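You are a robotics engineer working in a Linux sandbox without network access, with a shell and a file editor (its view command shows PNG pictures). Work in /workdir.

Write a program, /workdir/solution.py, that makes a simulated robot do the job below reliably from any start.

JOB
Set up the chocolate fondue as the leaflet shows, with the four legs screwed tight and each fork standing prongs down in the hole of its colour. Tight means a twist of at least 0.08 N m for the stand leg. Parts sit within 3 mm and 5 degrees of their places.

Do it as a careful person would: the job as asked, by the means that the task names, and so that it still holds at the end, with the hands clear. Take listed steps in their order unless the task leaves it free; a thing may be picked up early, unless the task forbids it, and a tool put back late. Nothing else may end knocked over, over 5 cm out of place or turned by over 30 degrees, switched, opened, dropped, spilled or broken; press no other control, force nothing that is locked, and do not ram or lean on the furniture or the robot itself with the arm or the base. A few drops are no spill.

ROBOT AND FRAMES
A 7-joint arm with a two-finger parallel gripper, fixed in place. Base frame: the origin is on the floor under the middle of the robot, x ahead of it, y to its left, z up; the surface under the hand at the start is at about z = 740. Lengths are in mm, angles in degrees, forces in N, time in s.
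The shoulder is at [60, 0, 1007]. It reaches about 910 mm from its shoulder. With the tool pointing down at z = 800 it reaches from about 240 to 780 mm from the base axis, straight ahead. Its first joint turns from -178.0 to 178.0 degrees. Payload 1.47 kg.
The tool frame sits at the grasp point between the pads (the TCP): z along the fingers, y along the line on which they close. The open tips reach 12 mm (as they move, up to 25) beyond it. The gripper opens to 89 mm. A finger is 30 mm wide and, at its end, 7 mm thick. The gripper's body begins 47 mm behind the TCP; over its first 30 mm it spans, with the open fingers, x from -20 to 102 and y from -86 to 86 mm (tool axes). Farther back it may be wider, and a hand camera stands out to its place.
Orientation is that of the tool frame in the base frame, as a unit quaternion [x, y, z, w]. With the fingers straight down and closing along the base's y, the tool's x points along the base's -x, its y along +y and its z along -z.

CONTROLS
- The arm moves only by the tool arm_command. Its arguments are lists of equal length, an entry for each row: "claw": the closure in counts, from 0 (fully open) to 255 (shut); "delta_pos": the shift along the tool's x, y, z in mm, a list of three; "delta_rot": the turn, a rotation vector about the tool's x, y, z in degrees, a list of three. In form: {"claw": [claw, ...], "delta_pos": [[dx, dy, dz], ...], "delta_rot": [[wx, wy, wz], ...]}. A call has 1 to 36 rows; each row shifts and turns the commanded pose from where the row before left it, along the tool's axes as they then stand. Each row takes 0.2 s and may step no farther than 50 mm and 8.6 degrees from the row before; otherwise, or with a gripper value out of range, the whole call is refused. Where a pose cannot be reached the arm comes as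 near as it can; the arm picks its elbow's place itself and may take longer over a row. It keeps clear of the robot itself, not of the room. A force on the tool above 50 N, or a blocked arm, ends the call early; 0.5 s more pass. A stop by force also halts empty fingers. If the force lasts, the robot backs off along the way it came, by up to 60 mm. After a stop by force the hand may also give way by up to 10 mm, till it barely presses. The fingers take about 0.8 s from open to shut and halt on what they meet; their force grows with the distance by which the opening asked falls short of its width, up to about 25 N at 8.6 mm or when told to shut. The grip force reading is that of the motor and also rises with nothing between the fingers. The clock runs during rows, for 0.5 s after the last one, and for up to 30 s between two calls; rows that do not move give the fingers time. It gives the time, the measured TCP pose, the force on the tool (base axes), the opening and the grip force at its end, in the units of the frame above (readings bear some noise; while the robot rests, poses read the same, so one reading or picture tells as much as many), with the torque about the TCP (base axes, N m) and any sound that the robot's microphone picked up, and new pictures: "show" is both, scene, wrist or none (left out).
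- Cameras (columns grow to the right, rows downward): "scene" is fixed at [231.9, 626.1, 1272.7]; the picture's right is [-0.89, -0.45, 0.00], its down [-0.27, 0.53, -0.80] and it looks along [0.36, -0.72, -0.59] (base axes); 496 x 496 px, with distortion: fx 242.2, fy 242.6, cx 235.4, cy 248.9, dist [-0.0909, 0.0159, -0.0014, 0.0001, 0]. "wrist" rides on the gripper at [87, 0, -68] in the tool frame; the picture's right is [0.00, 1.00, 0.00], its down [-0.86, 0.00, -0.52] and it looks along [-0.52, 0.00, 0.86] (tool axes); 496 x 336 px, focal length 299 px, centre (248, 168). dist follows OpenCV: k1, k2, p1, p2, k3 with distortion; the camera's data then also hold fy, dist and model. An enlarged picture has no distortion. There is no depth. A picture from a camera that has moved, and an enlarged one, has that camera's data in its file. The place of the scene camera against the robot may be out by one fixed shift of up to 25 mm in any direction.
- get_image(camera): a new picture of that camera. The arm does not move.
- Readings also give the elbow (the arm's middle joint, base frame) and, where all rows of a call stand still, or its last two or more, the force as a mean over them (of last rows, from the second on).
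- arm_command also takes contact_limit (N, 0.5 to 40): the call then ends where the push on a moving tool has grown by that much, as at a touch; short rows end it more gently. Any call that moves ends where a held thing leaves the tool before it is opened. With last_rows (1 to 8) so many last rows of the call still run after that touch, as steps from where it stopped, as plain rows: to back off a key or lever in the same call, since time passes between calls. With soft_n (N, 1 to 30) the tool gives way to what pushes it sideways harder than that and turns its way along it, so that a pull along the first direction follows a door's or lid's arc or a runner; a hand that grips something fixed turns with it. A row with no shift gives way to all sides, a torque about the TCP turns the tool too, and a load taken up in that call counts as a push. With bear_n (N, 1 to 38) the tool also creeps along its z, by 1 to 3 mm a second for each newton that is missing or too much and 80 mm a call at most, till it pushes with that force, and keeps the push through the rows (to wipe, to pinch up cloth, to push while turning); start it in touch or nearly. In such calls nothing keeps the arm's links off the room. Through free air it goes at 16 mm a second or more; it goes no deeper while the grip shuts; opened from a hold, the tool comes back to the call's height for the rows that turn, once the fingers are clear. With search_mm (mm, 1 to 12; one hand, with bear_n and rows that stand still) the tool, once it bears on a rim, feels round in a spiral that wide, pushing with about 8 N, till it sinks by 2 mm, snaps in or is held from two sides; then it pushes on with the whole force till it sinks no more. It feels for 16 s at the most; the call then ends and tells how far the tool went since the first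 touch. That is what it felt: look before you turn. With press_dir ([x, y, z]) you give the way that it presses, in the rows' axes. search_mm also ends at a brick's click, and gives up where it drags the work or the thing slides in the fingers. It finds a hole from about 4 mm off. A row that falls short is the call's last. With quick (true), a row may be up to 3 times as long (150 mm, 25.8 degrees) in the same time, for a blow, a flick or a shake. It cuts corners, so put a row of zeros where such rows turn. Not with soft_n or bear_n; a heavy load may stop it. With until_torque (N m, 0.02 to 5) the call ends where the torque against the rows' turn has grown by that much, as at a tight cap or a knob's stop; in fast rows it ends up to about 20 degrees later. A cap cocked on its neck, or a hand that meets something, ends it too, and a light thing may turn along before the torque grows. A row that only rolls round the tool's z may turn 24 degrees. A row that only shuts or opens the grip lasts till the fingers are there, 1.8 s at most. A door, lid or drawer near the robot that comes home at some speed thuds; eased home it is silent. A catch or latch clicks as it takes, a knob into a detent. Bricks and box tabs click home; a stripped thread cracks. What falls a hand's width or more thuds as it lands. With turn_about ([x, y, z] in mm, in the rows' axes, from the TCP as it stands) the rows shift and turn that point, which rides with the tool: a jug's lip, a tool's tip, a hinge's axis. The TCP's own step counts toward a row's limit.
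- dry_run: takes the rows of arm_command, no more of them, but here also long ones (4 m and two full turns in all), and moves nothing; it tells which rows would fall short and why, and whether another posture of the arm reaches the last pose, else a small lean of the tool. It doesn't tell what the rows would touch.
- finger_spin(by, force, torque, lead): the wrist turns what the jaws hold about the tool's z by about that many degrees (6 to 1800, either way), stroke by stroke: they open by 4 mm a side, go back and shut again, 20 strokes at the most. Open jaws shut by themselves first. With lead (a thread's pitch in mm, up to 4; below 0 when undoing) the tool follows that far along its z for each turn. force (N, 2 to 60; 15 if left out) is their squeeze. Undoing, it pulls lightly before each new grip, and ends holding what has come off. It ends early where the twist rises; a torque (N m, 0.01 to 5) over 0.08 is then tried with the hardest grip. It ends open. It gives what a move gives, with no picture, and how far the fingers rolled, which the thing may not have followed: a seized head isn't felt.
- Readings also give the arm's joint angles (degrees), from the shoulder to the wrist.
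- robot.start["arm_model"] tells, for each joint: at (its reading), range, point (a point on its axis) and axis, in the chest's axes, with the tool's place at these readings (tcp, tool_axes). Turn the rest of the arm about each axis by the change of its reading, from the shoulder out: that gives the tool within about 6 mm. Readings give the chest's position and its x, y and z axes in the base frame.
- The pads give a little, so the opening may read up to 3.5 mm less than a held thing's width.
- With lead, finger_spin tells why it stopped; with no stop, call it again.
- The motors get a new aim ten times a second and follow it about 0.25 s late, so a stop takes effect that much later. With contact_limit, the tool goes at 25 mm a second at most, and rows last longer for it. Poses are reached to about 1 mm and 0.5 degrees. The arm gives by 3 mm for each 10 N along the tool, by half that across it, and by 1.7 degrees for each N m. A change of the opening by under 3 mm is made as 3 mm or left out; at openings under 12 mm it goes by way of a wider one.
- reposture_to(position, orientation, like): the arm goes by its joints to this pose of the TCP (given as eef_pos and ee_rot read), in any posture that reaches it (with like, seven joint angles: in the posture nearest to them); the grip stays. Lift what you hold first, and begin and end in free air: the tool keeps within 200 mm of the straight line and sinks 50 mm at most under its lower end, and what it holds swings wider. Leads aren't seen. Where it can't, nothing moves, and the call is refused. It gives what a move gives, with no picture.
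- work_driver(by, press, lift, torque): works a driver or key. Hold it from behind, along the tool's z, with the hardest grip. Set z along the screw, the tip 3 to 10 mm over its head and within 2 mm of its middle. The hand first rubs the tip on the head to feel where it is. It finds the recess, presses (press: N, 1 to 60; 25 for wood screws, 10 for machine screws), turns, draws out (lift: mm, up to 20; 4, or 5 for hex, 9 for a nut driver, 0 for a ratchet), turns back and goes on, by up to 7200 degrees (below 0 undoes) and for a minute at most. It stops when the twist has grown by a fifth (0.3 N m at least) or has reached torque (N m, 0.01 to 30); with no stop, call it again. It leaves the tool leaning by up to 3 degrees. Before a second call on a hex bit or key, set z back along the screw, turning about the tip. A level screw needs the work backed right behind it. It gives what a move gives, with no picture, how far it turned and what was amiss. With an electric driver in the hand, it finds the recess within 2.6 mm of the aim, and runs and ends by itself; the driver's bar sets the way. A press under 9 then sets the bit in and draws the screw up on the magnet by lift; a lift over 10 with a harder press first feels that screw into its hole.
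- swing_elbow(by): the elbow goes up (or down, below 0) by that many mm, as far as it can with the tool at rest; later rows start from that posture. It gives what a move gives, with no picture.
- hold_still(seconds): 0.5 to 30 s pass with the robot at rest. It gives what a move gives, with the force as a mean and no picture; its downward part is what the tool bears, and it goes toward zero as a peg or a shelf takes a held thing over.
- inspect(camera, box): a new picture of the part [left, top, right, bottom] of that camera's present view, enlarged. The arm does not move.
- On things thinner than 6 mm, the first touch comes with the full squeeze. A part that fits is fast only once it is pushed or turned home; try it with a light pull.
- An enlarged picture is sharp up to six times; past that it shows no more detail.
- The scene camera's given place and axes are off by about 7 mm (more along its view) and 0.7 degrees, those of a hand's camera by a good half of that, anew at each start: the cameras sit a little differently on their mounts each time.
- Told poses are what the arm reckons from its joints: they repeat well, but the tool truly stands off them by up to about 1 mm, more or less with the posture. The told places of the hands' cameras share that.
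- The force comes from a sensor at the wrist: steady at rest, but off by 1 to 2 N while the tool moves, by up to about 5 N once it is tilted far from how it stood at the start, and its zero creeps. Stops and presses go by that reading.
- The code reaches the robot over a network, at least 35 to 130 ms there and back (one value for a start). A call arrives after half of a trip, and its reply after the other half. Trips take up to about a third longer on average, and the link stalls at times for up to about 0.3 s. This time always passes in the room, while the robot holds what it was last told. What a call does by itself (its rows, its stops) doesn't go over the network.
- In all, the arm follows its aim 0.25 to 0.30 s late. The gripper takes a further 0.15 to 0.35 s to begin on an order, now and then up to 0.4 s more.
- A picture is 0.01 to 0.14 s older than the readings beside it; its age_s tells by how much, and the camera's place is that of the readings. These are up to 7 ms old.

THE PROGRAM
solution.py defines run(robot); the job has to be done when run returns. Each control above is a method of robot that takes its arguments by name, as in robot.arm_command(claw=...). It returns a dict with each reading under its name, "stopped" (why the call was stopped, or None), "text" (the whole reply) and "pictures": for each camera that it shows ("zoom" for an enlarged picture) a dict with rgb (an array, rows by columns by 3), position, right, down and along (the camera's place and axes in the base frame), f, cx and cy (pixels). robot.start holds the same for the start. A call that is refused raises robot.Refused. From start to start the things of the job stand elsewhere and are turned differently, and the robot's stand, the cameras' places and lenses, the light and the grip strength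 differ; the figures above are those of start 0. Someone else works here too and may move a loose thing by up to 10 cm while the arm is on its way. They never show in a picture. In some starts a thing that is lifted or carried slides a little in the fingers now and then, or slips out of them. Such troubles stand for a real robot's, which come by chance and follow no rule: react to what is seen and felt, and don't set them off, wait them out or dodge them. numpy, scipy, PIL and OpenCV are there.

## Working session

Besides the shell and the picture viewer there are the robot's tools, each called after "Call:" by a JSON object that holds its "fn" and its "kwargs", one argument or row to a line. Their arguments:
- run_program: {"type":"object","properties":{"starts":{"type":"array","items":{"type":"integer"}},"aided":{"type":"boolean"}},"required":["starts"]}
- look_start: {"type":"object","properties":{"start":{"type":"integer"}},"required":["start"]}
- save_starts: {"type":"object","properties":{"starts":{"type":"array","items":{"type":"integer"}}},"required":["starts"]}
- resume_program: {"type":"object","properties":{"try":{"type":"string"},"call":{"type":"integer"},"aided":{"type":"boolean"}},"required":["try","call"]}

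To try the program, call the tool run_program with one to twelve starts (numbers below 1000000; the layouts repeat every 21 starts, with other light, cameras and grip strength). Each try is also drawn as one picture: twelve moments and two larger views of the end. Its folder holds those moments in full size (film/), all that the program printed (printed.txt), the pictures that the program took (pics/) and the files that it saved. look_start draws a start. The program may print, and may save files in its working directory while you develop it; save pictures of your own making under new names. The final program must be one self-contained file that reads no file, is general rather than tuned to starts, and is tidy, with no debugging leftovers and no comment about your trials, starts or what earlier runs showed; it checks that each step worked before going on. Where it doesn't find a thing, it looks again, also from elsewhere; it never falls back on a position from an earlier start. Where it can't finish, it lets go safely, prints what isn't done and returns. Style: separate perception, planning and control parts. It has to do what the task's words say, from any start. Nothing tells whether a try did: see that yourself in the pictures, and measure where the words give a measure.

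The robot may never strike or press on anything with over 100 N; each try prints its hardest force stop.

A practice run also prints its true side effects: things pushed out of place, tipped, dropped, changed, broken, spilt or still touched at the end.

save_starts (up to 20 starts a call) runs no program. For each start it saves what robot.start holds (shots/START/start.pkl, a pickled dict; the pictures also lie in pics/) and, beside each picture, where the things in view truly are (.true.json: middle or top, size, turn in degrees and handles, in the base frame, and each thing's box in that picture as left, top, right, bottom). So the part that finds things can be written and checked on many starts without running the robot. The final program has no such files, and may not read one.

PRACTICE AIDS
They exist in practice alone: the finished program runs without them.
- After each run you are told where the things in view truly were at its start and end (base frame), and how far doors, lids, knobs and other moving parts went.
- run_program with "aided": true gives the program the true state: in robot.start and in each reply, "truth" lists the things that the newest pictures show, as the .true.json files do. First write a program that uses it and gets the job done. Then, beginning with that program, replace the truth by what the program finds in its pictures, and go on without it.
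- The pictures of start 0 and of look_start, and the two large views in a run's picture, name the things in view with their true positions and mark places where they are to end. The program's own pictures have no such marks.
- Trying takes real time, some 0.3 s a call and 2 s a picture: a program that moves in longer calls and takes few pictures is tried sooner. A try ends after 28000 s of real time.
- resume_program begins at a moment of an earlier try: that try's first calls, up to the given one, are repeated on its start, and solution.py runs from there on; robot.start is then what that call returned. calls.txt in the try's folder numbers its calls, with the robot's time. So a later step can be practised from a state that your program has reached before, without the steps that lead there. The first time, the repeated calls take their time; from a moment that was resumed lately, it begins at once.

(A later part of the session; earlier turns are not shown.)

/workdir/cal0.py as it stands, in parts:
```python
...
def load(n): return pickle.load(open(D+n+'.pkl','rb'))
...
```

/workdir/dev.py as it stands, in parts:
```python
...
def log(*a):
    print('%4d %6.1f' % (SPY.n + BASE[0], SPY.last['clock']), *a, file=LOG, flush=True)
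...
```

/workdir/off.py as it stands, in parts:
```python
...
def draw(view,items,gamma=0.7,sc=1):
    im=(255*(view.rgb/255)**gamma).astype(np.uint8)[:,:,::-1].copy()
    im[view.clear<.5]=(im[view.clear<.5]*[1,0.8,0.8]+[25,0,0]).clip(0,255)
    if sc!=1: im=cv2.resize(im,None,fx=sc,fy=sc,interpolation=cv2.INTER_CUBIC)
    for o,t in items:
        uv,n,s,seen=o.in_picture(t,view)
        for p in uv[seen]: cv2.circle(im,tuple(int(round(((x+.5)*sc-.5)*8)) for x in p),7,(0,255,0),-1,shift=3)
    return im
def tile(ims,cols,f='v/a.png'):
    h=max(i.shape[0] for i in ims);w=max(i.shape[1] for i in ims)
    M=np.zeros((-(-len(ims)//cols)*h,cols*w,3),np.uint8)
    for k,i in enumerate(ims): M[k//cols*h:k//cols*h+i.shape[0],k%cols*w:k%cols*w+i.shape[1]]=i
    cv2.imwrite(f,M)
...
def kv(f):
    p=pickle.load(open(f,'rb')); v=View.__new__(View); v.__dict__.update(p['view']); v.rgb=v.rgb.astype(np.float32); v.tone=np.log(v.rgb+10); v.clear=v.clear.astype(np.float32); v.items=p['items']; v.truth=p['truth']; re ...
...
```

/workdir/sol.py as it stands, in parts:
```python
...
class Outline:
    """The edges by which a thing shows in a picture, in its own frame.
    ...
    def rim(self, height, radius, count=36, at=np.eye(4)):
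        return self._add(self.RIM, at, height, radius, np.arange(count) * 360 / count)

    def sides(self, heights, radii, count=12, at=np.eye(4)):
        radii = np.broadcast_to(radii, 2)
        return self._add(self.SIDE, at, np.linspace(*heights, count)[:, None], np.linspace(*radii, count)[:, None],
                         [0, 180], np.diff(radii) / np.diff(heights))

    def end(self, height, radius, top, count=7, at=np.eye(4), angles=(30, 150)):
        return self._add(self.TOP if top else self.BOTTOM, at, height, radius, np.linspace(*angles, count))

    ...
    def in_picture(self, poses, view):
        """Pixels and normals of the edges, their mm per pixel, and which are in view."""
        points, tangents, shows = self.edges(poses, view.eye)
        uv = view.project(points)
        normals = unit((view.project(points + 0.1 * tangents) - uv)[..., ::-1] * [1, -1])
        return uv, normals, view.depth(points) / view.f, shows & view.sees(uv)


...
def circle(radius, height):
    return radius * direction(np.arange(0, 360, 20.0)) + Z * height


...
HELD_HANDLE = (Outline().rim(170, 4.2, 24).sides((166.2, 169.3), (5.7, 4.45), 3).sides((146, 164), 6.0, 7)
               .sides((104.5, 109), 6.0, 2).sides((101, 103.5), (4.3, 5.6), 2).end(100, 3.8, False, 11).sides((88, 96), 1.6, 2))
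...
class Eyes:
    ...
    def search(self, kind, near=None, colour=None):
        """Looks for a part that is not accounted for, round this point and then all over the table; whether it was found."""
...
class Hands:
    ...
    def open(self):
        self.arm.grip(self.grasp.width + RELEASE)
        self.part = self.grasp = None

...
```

```bash
cd /workdir && cat t56.py; cat sv.py; cat off.py; grep -h "fork_in_hand" runs/026_start200[1789]/log.txt | sed 's/  */ /g; s/\[ /[/g' | grep -E "\[-?0\. -(8|9|1[0-9])" | cut -c1-160
```

```text
from off import *
import sys
D=pickle.load(open('heldforks.pkl','rb'))
O=Outline().sides((142,164),6.0,10).sides((104.5,109),6.0,2).sides((166.2,169.3),(5.7,4.45),3).rim(170,4.2,20).sides((101,103.5),(4.3,5.6),2).end(100,3.8,False,11).sides((75,96),1.6,2)
def est(v,at,w=(.004,.008,.004)):
    pads=frame(v.tool[:3,1],-Z,apply(v.tool,15*Z)); rest=inverse(pads)@at
    def make(p): return pads@shift(p[0],p[1],p[3])@turn(Z,p[2])@turn(Y,p[4])@rest
    def val(p,blur): return score([v],O,make(p),blur,least=.3)-w[0]*np.abs(p[0])-w[1]*np.abs(p[1])-w[2]*np.abs(p[2])
    P=np.array(grid(np.arange(-6,14,1.),span(9,1.5),span(16,2),[0],[0])); s=val(P,.6); P=P[:,np.argsort(-s)[:40]]
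    for k,blur in ((1,.45),(.5,.3),(.3,.3)):
        d=np.array(grid(*[span(1,1)]*4,[0]))*np.array([[.5],[.8],[1],[.35],[0]])*k
        for _ in range(2):
            Q=(P[:,:,None]+d[:,None]); s=val(Q.reshape(5,-1),blur).reshape(Q.shape[1:]); P=Q[:,np.arange(len(s)),s.argmax(1)]; s=s.max(1)
        P=P[:,np.argsort(-s)[:len(s)//2]]
    return make(P[:,:1])[0],P[:,0],s.max()
E=[]
for d in D[int(sys.argv[1])::2]:
    v=kv(d['f']); at,p,s=est(v,d['at']); T=d['T']; y=v.tool[:3,1]; a=unit(np.cross(y,Z)); a*=np.sign(a@v.tool[:3,2])
    def err(at):
        e=(T['centre']-apply(at,FORK.middle))@a; sw=np.degrees(-at[:3,2]@a)
        t=min((T['tilt'],-T['tilt']),key=lambda t:abs(t-sw)+abs(e-np.radians(t-sw)*40)); return e+np.radians(t-sw)*85,sw
    E.append((err(at)[0],err(v.items[1][1])[0]))
    if abs(E[-1][0])>3.5 or abs(E[-1][1])>5: print(d['f'][5:-9],'t',T['tilt'],'new %.1f sw %.1f  old %.1f'%(*err(at),E[-1][1]),p[:4],'%.2f'%s,'table'*int(d['table']),flush=True)
E=np.abs(E); print(len(E),np.median(E,0),(E>3.5).sum(0),(E>6).sum(0),(E>11).sum(0))
from off import *
import sys
cols,sc=int(sys.argv[1]),float(sys.argv[2]); ims=[]
for f in sys.argv[3:]:
    v=kv(f); im=draw(v,[] if os.environ.get('RAW') else [(outline_of(n,t),t) for n,t in v.items],sc=sc); cv2.putText(im,os.path.basename(f)[1:-4],(2,12),0,.45,(0,255,255)); ims.append(im)
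tile(ims,cols)
import pickle,glob,time,os
from sol import *
np.set_printoptions(precision=2,suppress=True,linewidth=170)
DS=[f'runs/008_start{i}' for i in range(10)]+[f'runs/009_start{i}' for i in range(10,20)]
def loadv(f,mount=None):
    p=pickle.load(open(f,'rb')); return View(p,mount,pose(p['tool'][1],p['tool'][0]),p['width'])
def truth(d): return pickle.load(open(d+'/truth.pkl','rb'))
def draw(view,items,gamma=0.7,sc=1):
    im=(255*(view.rgb/255)**gamma).astype(np.uint8)[:,:,::-1].copy()
    im[view.clear<.5]=(im[view.clear<.5]*[1,0.8,0.8]+[25,0,0]).clip(0,255)
    if sc!=1: im=cv2.resize(im,None,fx=sc,fy=sc,interpolation=cv2.INTER_CUBIC)
    for o,t in items:
        uv,n,s,seen=o.in_picture(t,view)
        for p in uv[seen]: cv2.circle(im,tuple(int(round(((x+.5)*sc-.5)*8)) for x in p),7,(0,255,0),-1,shift=3)
    return im
def tile(ims,cols,f='v/a.png'):
    h=max(i.shape[0] for i in ims);w=max(i.shape[1] for i in ims)
    M=np.zeros((-(-len(ims)//cols)*h,cols*w,3),np.uint8)
    for k,i in enumerate(ims): M[k//cols*h:k//cols*h+i.shape[0],k%cols*w:k%cols*w+i.shape[1]]=i
    cv2.imwrite(f,M)
def rims(V,c,rr,zz,n=6,thr=0.35):
    out=[]
    H=np.zeros((len(rr),len(zz)))
    for i,r in enumerate(rr):
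        o=Outline().rim(0,r,48); P=c@shift(z=zz); tot=0;cnt=0
        for v in V:
            uv,nr,sc,seen=o.in_picture(P,v)
            g=np.sqrt(np.mean((sample(v.tone,uv+nr)-sample(v.tone,uv-nr))**2,-1)); tot=tot+(np.sqrt(g)*seen).sum(-1); cnt=cnt+seen.sum(-1)
        H[i]=tot/np.maximum(cnt,1)
    pk=np.argwhere((H>=cv2.dilate(H,np.ones((7,7)))))
    pk=sorted(map(tuple,pk),key=lambda p:-H[p])[:n]
    return [(round(float(rr[i]),2),round(float(zz[j]),2),round(float(H[i,j]),2)) for i,j in pk]
KN={k.name:k for k in KINDS}
def kv(f):
    p=pickle.load(open(f,'rb')); v=View.__new__(View); v.__dict__.update(p['view']); v.rgb=v.rgb.astype(np.float32); v.tone=np.log(v.rgb+10); v.clear=v.clear.astype(np.float32); v.items=p['items']; v.truth=p['truth']; return v
def outline_of(n,t): return BOARD_MARKS if n=='board' else KN[n].outline_at(t)
 332 522.2 fork_in_hand [6. -0.1 -3.1] [-0. -8.5 -0. ] 0.60 ['v036', 'v037'] T[e fork [0.4 10. -5.9] y14.0 t0]
 681 1019.0 fork_in_hand [-2.5 0.6 -4.1] [0. -10.3 0. ] 0.55 ['v084', 'v085'] T[e fork [-0.2 -5.7 -12.8] y-11.0 t89]
 91 171.1 fork_in_hand [-3.8 -0.7 4. ] [-0. -11.3 0. ] 0.44 ['v009', 'v010'] T[e fork [-0. -4.1 2.4] y-153.0 t1]
 361 541.1 fork_in_hand [1.6 -0.8 2.2] [0. -13.3 -0. ] 0.56 ['v039', 'v040'] T[e fork [4.3 6.5 -3. ] y-15.0 t0]
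 459 678.3 fork_in_hand [7.8 -0.1 -4.3] [0. -8.9 -0. ] 0.64 ['v052', 'v053'] T[e fork [6. 9.7 -8.6] y-16.0 t0]
 147 242.1 fork_in_hand [0.2 0.5 0.7] [-0. -8.8 -0. ] 0.63 ['v012'] T[e fork [0.3 -0. 1.3] y-121.0 t98]
 149 242.1 fork_in_hand [0.5 0.4 0.4] [0. -8.6 0. ] 0.62 ['v013', 'v014'] T[e fork [0. 0.1 1.1] y-121.0 t98]
 197 317.0 fork_in_hand [-6.4 0.6 -5.1] [0. -8.2 0. ] 0.58 ['v021', 'v022'] T[e fork [5.6 10.4 -1.5] y-17.0 t1]
 303 456.9 fork_in_hand [-4.7 0.6 -6.1] [0. -8.5 0. ] 0.52 ['v033', 'v034'] T[e fork [6.1 10.4 -0.5] y-18.0 t1]
 406 595.2 fork_in_hand [0.1 0.5 2. ] [0. -10.6 0. ] 0.29 ['v045', 'v046'] T[e fork [2.8 2.9 -1.6] y-33.0 t0]
```

```bash
cd /workdir && cat > t59.py <<'E'
from off import *
import sys
ims=[]
for r,vs in [('2001',(35,36,37)),('2007',(8,9,10)),('2008',(51,52,53)),('2009',(20,21,22))]:
    for n in vs:
        v=kv('runs/026_start%s/v%03d_hfork.pkl'%(r,n)); im=draw(v,[(HELD_HANDLE,v.items[1][1])],sc=1)
        uv,_,_,seen=HELD_HANDLE.in_picture(v.items[0][1],v)
        for p in uv[seen]: cv2.circle(im,tuple(int(round(x*8)) for x in p),7,(0,0,255),-1,shift=3)
        ims.append(im)
tile(ims,3)
E
python3 t59.py
```

```text
(no output)
```

View /workdir/v/a.png

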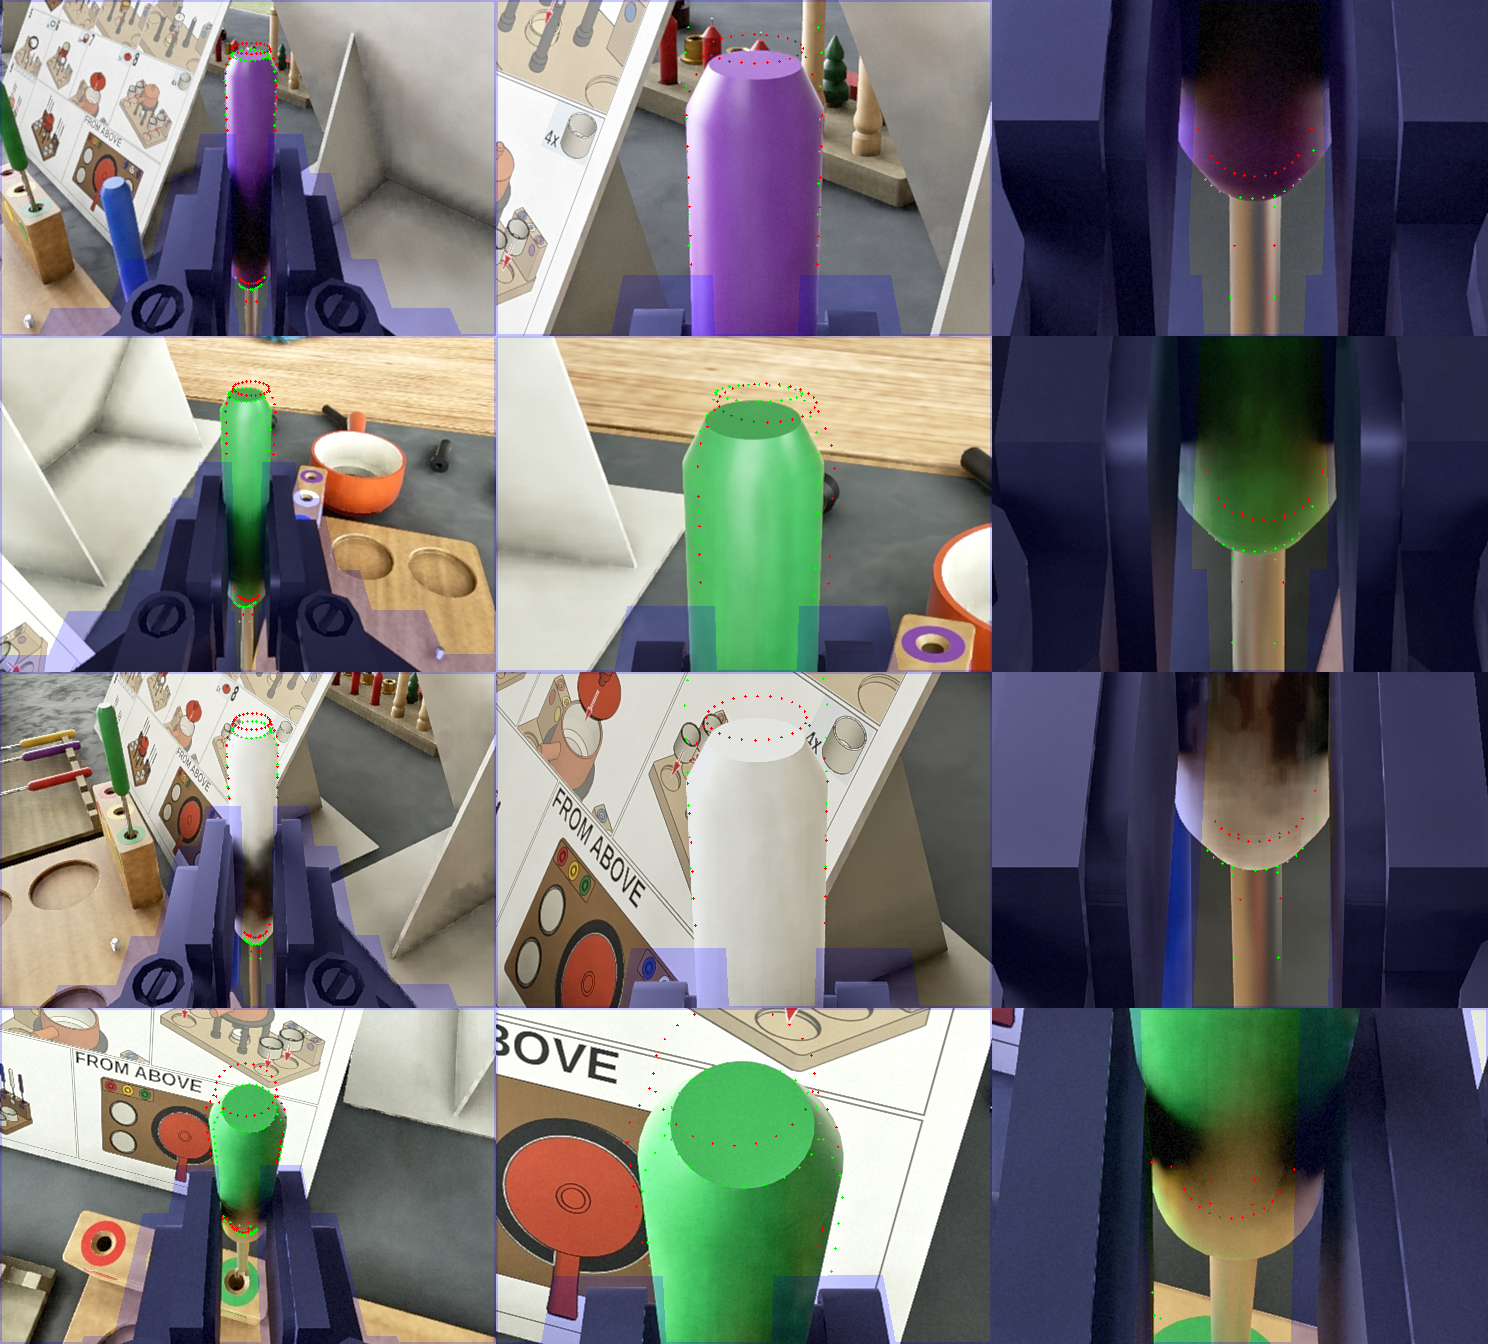

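```bash
cd /workdir && python3 - <<'E'
from off import *
v=kv('runs/026_start2001/v035_hfork.pkl')
for t in v.truth:
    if 'fork' in t['name']: print(t)
E
cat src/20_vision.py
```

```text
{'name': 'fondue fork', 'centre': [214.0, 620.0, 764.0], 'size': [12.0, 12.0, 170.0], 'yaw': -31.0, 'tilt': 90, 'foot_top_z': [757.0, 771.0]}
{'name': 'fondue fork', 'centre': [116.0, 679.0, 764.0], 'size': [12.0, 12.0, 170.0], 'yaw': -31.0, 'tilt': 90, 'foot_top_z': [757.0, 771.0]}
{'name': 'fondue fork', 'centre': [455.0, 543.0, 849.0], 'size': [12.0, 12.0, 170.0], 'yaw': -3.0, 'tilt': 3, 'foot_top_z': [764.0, 934.0]}
{'name': 'fondue fork', 'centre': [571.0, 427.0, 849.0], 'size': [12.0, 12.0, 170.0], 'yaw': -94.0, 'tilt': 3, 'foot_top_z': [764.0, 934.0]}
{'name': 'fondue fork', 'centre': [599.0, 406.0, 849.0], 'size': [12.0, 12.0, 170.0], 'yaw': -19.0, 'tilt': 2, 'foot_top_z': [764.0, 934.0]}
{'name': 'fondue fork', 'centre': [623.0, 378.0, 920.0], 'size': [12.0, 12.0, 170.0], 'yaw': 14.0, 'tilt': 0, 'foot_top_z': [835.0, 1005.0]}

# ======================================================================================
# Perception: pictures, outlines and how they are matched
# ======================================================================================


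def sample(image, uv):
    """The image's values at these (fractional) pixels."""
    flat = np.nan_to_num(uv).reshape(-1, 2).astype(np.float32)
    width = 4096
    padded = np.zeros((-(-len(flat) // width) * width, 2), np.float32)
    padded[:len(flat)] = flat
    values = cv2.remap(image, padded.reshape(-1, width, 2), None, cv2.INTER_LINEAR)
    return values.reshape((-1,) + image.shape[2:])[:len(flat)].reshape(uv.shape[:-1] + image.shape[2:])


def edge_field(tone, blur):
    """The cosine and sine of twice the direction in which the colour changes at sharp edges.

    The size is near 1 at any clear edge, and near 0 on plain surfaces and in soft shadows.
    """
    detail = cv2.GaussianBlur(tone, (0, 0), blur) - cv2.GaussianBlur(tone, (0, 0), 2.5 * blur)
    gx = cv2.Sobel(detail, cv2.CV_32F, 1, 0) * blur / 8
    gy = cv2.Sobel(detail, cv2.CV_32F, 0, 1) * blur / 8
    xx, yy, xy = (gx * gx).mean(2), (gy * gy).mean(2), (gx * gy).mean(2)
    nearby = cv2.dilate(xx + yy, np.ones((2 * round(1.5 * blur) + 1,) * 2))
    return np.dstack([xx - yy, 2 * xy]) / (0.7 * (xx + yy) + 0.3 * nearby + (0.02 / blur ** 0.7) ** 2)[..., None]


class View:
    """A picture of the hand camera, with the camera's pose and the part that the fingers hide."""

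    def __init__(self, picture, mount, tool, opening):
        self.rgb = np.asarray(picture["rgb"])[..., :3].astype(np.float32)
        self.tone = np.log(self.rgb + 10)
        axes = np.column_stack([picture[k] for k in ("right", "down", "along")])
        self.told = pose(Rotation.from_matrix(axes).as_matrix(), picture["position"])
        self.f, self.centre = picture["f"], np.array([picture["cx"], picture["cy"]]) - 0.5
        self.tool, self.opening = tool, opening
        self.fields = {}
        self.mount(mount)

    def mount(self, correction):
        """Applies the correction of the camera's told pose, None while it is not known."""
        self.camera = self.told if correction is None else self.told @ correction
        self.eye = self.camera[:3, 3]
        margin = 5.0 if correction is None else 1.2
        self.clear = np.zeros(self.rgb.shape[:2], np.float32)
        self.clear[2:-2, 2:-2] = 1
        for box in corners(finger_boxes(self.opening) + [[-margin], [margin]]):
            self.hide(apply(self.tool, box))

    def hide(self, points):
        """Leaves out of all matching what lies behind a convex thing with these points."""
        points = points[self.depth(points) > 15]
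        if len(points) > 3:
            cv2.fillConvexPoly(self.clear, cv2.convexHull(self.project(points).astype(np.int32)), 0)

    def cover(self, points):
        """The same for a thing of any shape, with points all over its surface."""
        marks = np.zeros_like(self.clear)
        uv = self.project(points[self.depth(points) > 15]).round().astype(int)
        uv = uv[np.all((uv >= 0) & (uv < marks.shape[::-1]), axis=1)]
        marks[uv[:, 1], uv[:, 0]] = 1
        size = 2 * round(2.2 * self.f / max(np.median(self.depth(points)), 50)) + 1
        self.clear *= 1 - cv2.dilate(marks, cv2.getStructuringElement(cv2.MORPH_ELLIPSE, (size, size)))

    def depth(self, points):
        return (points - self.eye) @ self.camera[:3, 2]

    def project(self, points):
        local = (points - self.eye) @ self.camera[:3, :3]
        return local[..., :2] / np.maximum(local[..., 2:], 1e-3) * self.f + self.centre

    def ground(self, uv, height):
        """The points at this height that these pixels show."""
        uv = np.asarray(uv, float)
        rays = np.concatenate([(uv - self.centre) / self.f, np.ones_like(uv[..., :1])], -1)
        rays = rays @ self.camera[:3, :3].T
        return self.eye + rays * (height - self.eye[2]) / np.minimum(rays[..., 2:], -0.3)

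    def sees(self, uv):
        return sample(self.clear, uv) > 0.99

    def field(self, blur):
        blur = round(max(blur, 1.0) * 2) / 2
        if blur not in self.fields:
            self.fields[blur] = edge_field(self.tone, blur)
        return self.fields[blur]

    def colours(self, points):
        uv = self.project(points)
        return sample(self.rgb, uv)[self.sees(uv)]


class Outline:
    """The edges by which a thing shows in a picture, in its own frame.

    A row holds a point on an axis, the axis, a radius, an angle round the axis, a kind and a
    taper. Rims and lines are fixed on the thing; sides and ends make up the silhouette of a round
    body and depend on where it is seen from.
    """

    RIM, SIDE, TOP, BOTTOM, LINE = range(5)

    def __init__(self):
        self.rows = np.zeros((0, 13))

    def _add(self, kind, at, heights, radii, angles, taper=0.0):
        heights, radii, angles, kind, taper = (a.ravel() for a in np.broadcast_arrays(heights, radii, angles, kind, taper))
        centres = apply(at, np.outer(heights, Z))
        axes = np.tile(np.r_[at[:3, 2], at[:3, 0]], (len(heights), 1))
        rows = np.column_stack([centres, axes, radii, np.radians(angles), kind, taper])
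        self.rows = np.vstack([self.rows, rows])
        return self

    def rim(self, height, radius, count=36, at=np.eye(4)):
        return self._add(self.RIM, at, height, radius, np.arange(count) * 360 / count)

    def sides(self, heights, radii, count=12, at=np.eye(4)):
        radii = np.broadcast_to(radii, 2)
        return self._add(self.SIDE, at, np.linspace(*heights, count)[:, None], np.linspace(*radii, count)[:, None],
                         [0, 180], np.diff(radii) / np.diff(heights))

    def end(self, height, radius, top, count=7, at=np.eye(4), angles=(30, 150)):
        return self._add(self.TOP if top else self.BOTTOM, at, height, radius, np.linspace(*angles, count))

    def line(self, a, b, count):
        a, b = np.asarray(a, float), np.asarray(b, float)
        at = frame(b - a, np.cross(b - a, [0.1, 0.2, 1.0]), a)
        return self._add(self.LINE, at, np.linalg.norm(b - a) * (np.arange(count) + 0.5) / count, 0, 0)

    def edges(self, poses, eye):
        """Points and tangents of the edges, and which of them can show."""
        rotation = np.swapaxes(poses[..., :3, :3], -1, -2)
        centre = self.rows[:, :3] @ rotation + poses[..., None, :3, 3]
        axis, fixed = self.rows[:, 3:6] @ rotation, self.rows[:, 6:9] @ rotation
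        radius, angle, kind, taper = self.rows[:, 9:].T
        sight = centre - eye
        along = dot(sight, axis)
        across = sight - axis * along[..., None]
        lean = np.minimum(radius / np.maximum(np.linalg.norm(across, axis=-1), 1e-6), 1)
        sign = (kind == self.TOP) * 1.0 - (kind == self.BOTTOM)
        side, rim = kind == self.SIDE, kind == self.RIM
        toward = np.where(rim[:, None], fixed, -unit(across))
        share = np.where(side, lean, np.sin(angle) * np.where(sign == 0, 1, sign * np.sign(along)))
        sideways = np.where(side, np.sqrt(1 - lean ** 2), 1) * np.cos(angle)
        radial = toward * share[..., None] + np.cross(toward, axis) * sideways[..., None]
        tangent = np.where((side | (kind == self.LINE))[:, None], axis + taper[:, None] * radial, np.cross(axis, radial))
        shows = ~((side | (sign * along > 0)) & (lean > 0.6))
        return centre + radial * radius[:, None], tangent, shows

    def in_picture(self, poses, view):
        """Pixels and normals of the edges, their mm per pixel, and which are in view."""
        points, tangents, shows = self.edges(poses, view.eye)
        uv = view.project(points)
        normals = unit((view.project(points + 0.1 * tangents) - uv)[..., ::-1] * [1, -1])
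        return uv, normals, view.depth(points) / view.f, shows & view.sees(uv)


def doubled(normals):
    """Normals of edges, in the form that an edge field has."""
    nx, ny = normals[..., 0], normals[..., 1]
    return np.stack([nx * nx - ny * ny, 2 * nx * ny], -1)


def score(views, outline, poses, blur=1.0, least=0.75):
    """How well the outline at these poses matches the views; blur is in mm.

    An outline of which less than the share `least` is in view is marked down.
    """
    batch = 30000 // len(outline.rows)
    if poses.ndim == 3 and len(poses) > batch:
        return np.concatenate([score(views, outline, poses[i:i + batch], blur, least)
                               for i in range(0, len(poses), batch)])
    total, count = 0.0, 0.0
    for view in views:
        uv, normals, scale, seen = outline.in_picture(poses, view)
        values = sample(view.field(min(blur / max(np.median(scale), 0.05), 8)), uv)
        total = total + np.sum(dot(values, doubled(normals)) * seen, -1)
        count = count + seen.sum(-1)
    return total / np.maximum(count, max(least * len(outline.rows), 1))


def nearest_edges(view, outline, at, reach):
    """For each point of the outline, the best edge in the picture within reach (mm) of it."""
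    uv, normals, scale, seen = outline.in_picture(at, view)
    reach = np.maximum(reach / np.maximum(scale, 0.02), 2.0)
    offsets = np.linspace(-1, 1, 33)
    line = uv[:, None] + normals[:, None] * (reach[:, None] * offsets)[..., None]
    tangents = normals[:, None, ::-1] * [1, -1]
    step = normals[:, None] * np.maximum(reach / 10, 0.8)[:, None, None]
    change = np.mean([sample(view.tone, line + k * tangents + step) - sample(view.tone, line + k * tangents - step)
                      for k in (-2, -1, 0, 1, 2)], axis=0)
    strength = np.sqrt(np.mean(change ** 2, -1))
    peak = (strength[:, 1:-1] >= strength[:, :-2]) & (strength[:, 1:-1] > strength[:, 2:])
    merit = peak * np.sqrt(np.maximum(strength[:, 1:-1], 0)) * np.exp(-offsets[1:-1] ** 2)
    best, index = merit.argmax(1) + 1, np.arange(len(uv))
    before, top, after = (strength[index, best + k] for k in (-1, 0, 1))
    fraction = np.clip(0.5 * (before - after) / np.minimum(before - 2 * top + after, -1e-6), -0.5, 0.5)
    found = uv + normals * (reach * (offsets[best] + fraction / 16))[:, None]
    usable = seen & (merit.max(1) > 0) & view.sees(line[:, 0]) & view.sees(line[:, -1])
    return found, normals, scale, usable * np.clip(top / 0.2, 0, 1)


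def refine(views, outline, place, spread, reaches):
    """The parameters for which the outline at place(parameters, view) lies on the views' edges.

    spread tells how far from zero each parameter is expected to be; 0 keeps it there.
    """
    spread = np.asarray(spread, float)
    free = spread > 0

    def expand(scaled):
        parameters = np.zeros(len(spread))
        parameters[free] = scaled * spread[free]
        return parameters

    def residuals(scaled, matches, width):
        parts = []
        for view, (found, normals, scale, weight) in zip(views, matches):
            points = outline.edges(place(expand(scaled), view), view.eye)[0]
            miss = dot(view.project(points) - found, normals) * scale / width
            parts.append(np.sqrt(weight * np.log1p(miss ** 2)) * np.sign(miss))
        return np.concatenate(parts + [scaled])

    scaled = np.zeros(free.sum())
    for reach in reaches:
        matches = [nearest_edges(v, outline, place(expand(scaled), v), reach) for v in views]
        scaled = least_squares(residuals, scaled, args=(matches, reach / 4), max_nfev=8).x
    return expand(scaled)


def fit(views, outline, start, spread, axes=None, reaches=(3, 2, 1.2, 0.8)):
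    """The pose near start at which the outline fits best.

    spread is given along and about the axes of the pose `axes`: the room's, at the thing's
    origin, unless given.
    """
    axes = pose(position=start[:3, 3]) if axes is None else axes
    rest = inverse(axes) @ start
    return axes @ nudge(refine(views, outline, lambda p, _: axes @ nudge(p) @ rest, spread, reaches)) @ rest


def around(start, along, across, yaws=(0,), pivot=np.zeros(3)):
    """Poses near start: shifted along and across its axis on the level, and turned about the pivot."""
    dx, dy, yaw = grid(along, across, yaws)
    centre = pose(position=apply(start, pivot)) @ turn(Z, heading(start[:3, 2]))
    return centre @ shift(dx, dy) @ turn(Z, yaw) @ inverse(centre) @ start


def best_of(views, outline, poses, blur=1.5):
    return poses[np.argmax(score(views, outline, poses, blur))]


class TopView:
    """A view redrawn as seen from straight above, true to scale in the plane at one height."""

    def __init__(self, view, height, cell):
        rows, columns = view.rgb.shape[:2]
        seen = view.ground([[0, 0], [columns, 0], [0, rows], [columns, rows]], height)[:, :2]
        low, high = np.clip([seen.min(0) - 20, seen.max(0) + 20], view.eye[:2] - 500, view.eye[:2] + 500)
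        self.x, self.y = np.meshgrid(*(np.arange(a, b + 8 * cell, cell) for a, b in zip(low, high)))
        uv = view.project(np.dstack([self.x, self.y, np.full_like(self.x, height)]))
        valid = cv2.erode(view.sees(uv).astype(np.float32), np.ones((5, 5)))
        self.cell, self.rgb = cell, sample(view.rgb, uv)
        self.edges = edge_field(np.log(self.rgb + 10), 1.0) * valid[..., None]

    def gather(self, image, points, weights=1.0):
        """For each cell, the weighted mean of the image at these points round it."""
        cells = np.round(points[:, :2] / self.cell).astype(int)
        low, high = np.minimum(cells.min(0), 0), np.maximum(cells.max(0), 0)
        kernel = np.zeros((high - low + 1)[::-1], np.float32)
        np.add.at(kernel, tuple((cells - low).T[::-1]), weights / len(cells))
        return cv2.filter2D(image, -1, kernel, anchor=tuple(map(int, -low)), borderType=cv2.BORDER_CONSTANT)


def scan(view, outline, patches, poses, height, threshold, cell=1.8, depth=10.0):
    """(match, pose) where a thing with this outline and these colour patches may lie, the best first.

    The poses are those that are given, shifted on the level. Only edges within depth of this height count.
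    """
    top = TopView(view, height, cell)
    centred = [shift(*-apply(at, outline.rows[:, :3].mean(0))[:2]) @ at for at in poses]
    masks = [test(top.rgb).astype(np.float32) for _, test in patches]
    best, which = np.full(top.x.shape, -1.0), np.zeros(top.x.shape, int)
    for index, at in enumerate(centred):
        points, tangents, _ = outline.edges(at, 1e5 * Z)
        level = np.abs(points[:, 2] - height) < depth
        weights = doubled(unit(np.cross(tangents[level], Z)))
        match = sum(top.gather(top.edges[..., i], points[level], weights[:, i]) for i in (0, 1))
        for mask, (spots, _) in zip(masks, patches):
            match *= np.minimum(top.gather(mask, apply(at, spots)) / 0.7, 1)
        which[match > best] = index
        best = np.maximum(best, match)
    peaks = np.argwhere((best > threshold) & (best >= cv2.dilate(best, np.ones((13, 13)))))
    peaks = sorted(map(tuple, peaks), key=lambda p: -best[p])
    return [(best[p], shift(top.x[p], top.y[p]) @ centred[which[p]]) for p in peaks]
```

```bash
cd /workdir && cat > t60.py <<'E'
# dataset: (wide, top, bottom) triples with prior, truth
from off import *
import re
D=[]
for d in sorted(glob.glob('runs/026_start*')):
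    L=open(d+'/log.txt').read().split('\n'); pl=''
    for i,l in enumerate(L):
        if ' plan fork' in l: pl=l; first=True
        if 'fork_in_hand' in l and "', '" in l:
            a,b=re.findall(r"'v(\d+)'",l); w=int(a)-1
            nxt=[]
            for m in L[i+1:]:
                if 'INJECT' in m: nxt.append('J'+m.split()[-1])
                elif ' tap ' in m: nxt.append('T' if 'True' in m else 'I')
                elif 'wiggle' in m: nxt.append('W'+m.split()[3][0]); break
                else: break
            D.append(dict(f=['%s/v%03d_hfork.pkl'%(d,n) for n in (w,int(a),int(b))],plan=re.search(r'ln\S+',pl).group(0),nxt=nxt,first=first)); first=False
pickle.dump(D,open('hf2.pkl','wb')); print(len(D))
E
python3 t60.py
cat > t61.py <<'E'
from off import *
import sys
D=pickle.load(open('hf2.pkl','rb'))
TOP=Outline().rim(170,4.2,32).sides((166.2,169.3),(5.7,4.45),4).sides((148,164),6.0,9)
FOOT=Outline().sides((104.5,109),6.0,2).sides((101,103.5),(4.3,5.6),2).end(100,3.8,False,11).sides((90,96),1.6,2)
ims=[]
for d in D[:60:5]:
    V=[kv(f) for f in d['f']]; est=V[0].items[1][1]
    for v in V[1:]: ims.append(draw(v,[],sc=1))
tile(ims,4)
E
python3 t61.py
```

```text
99
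```

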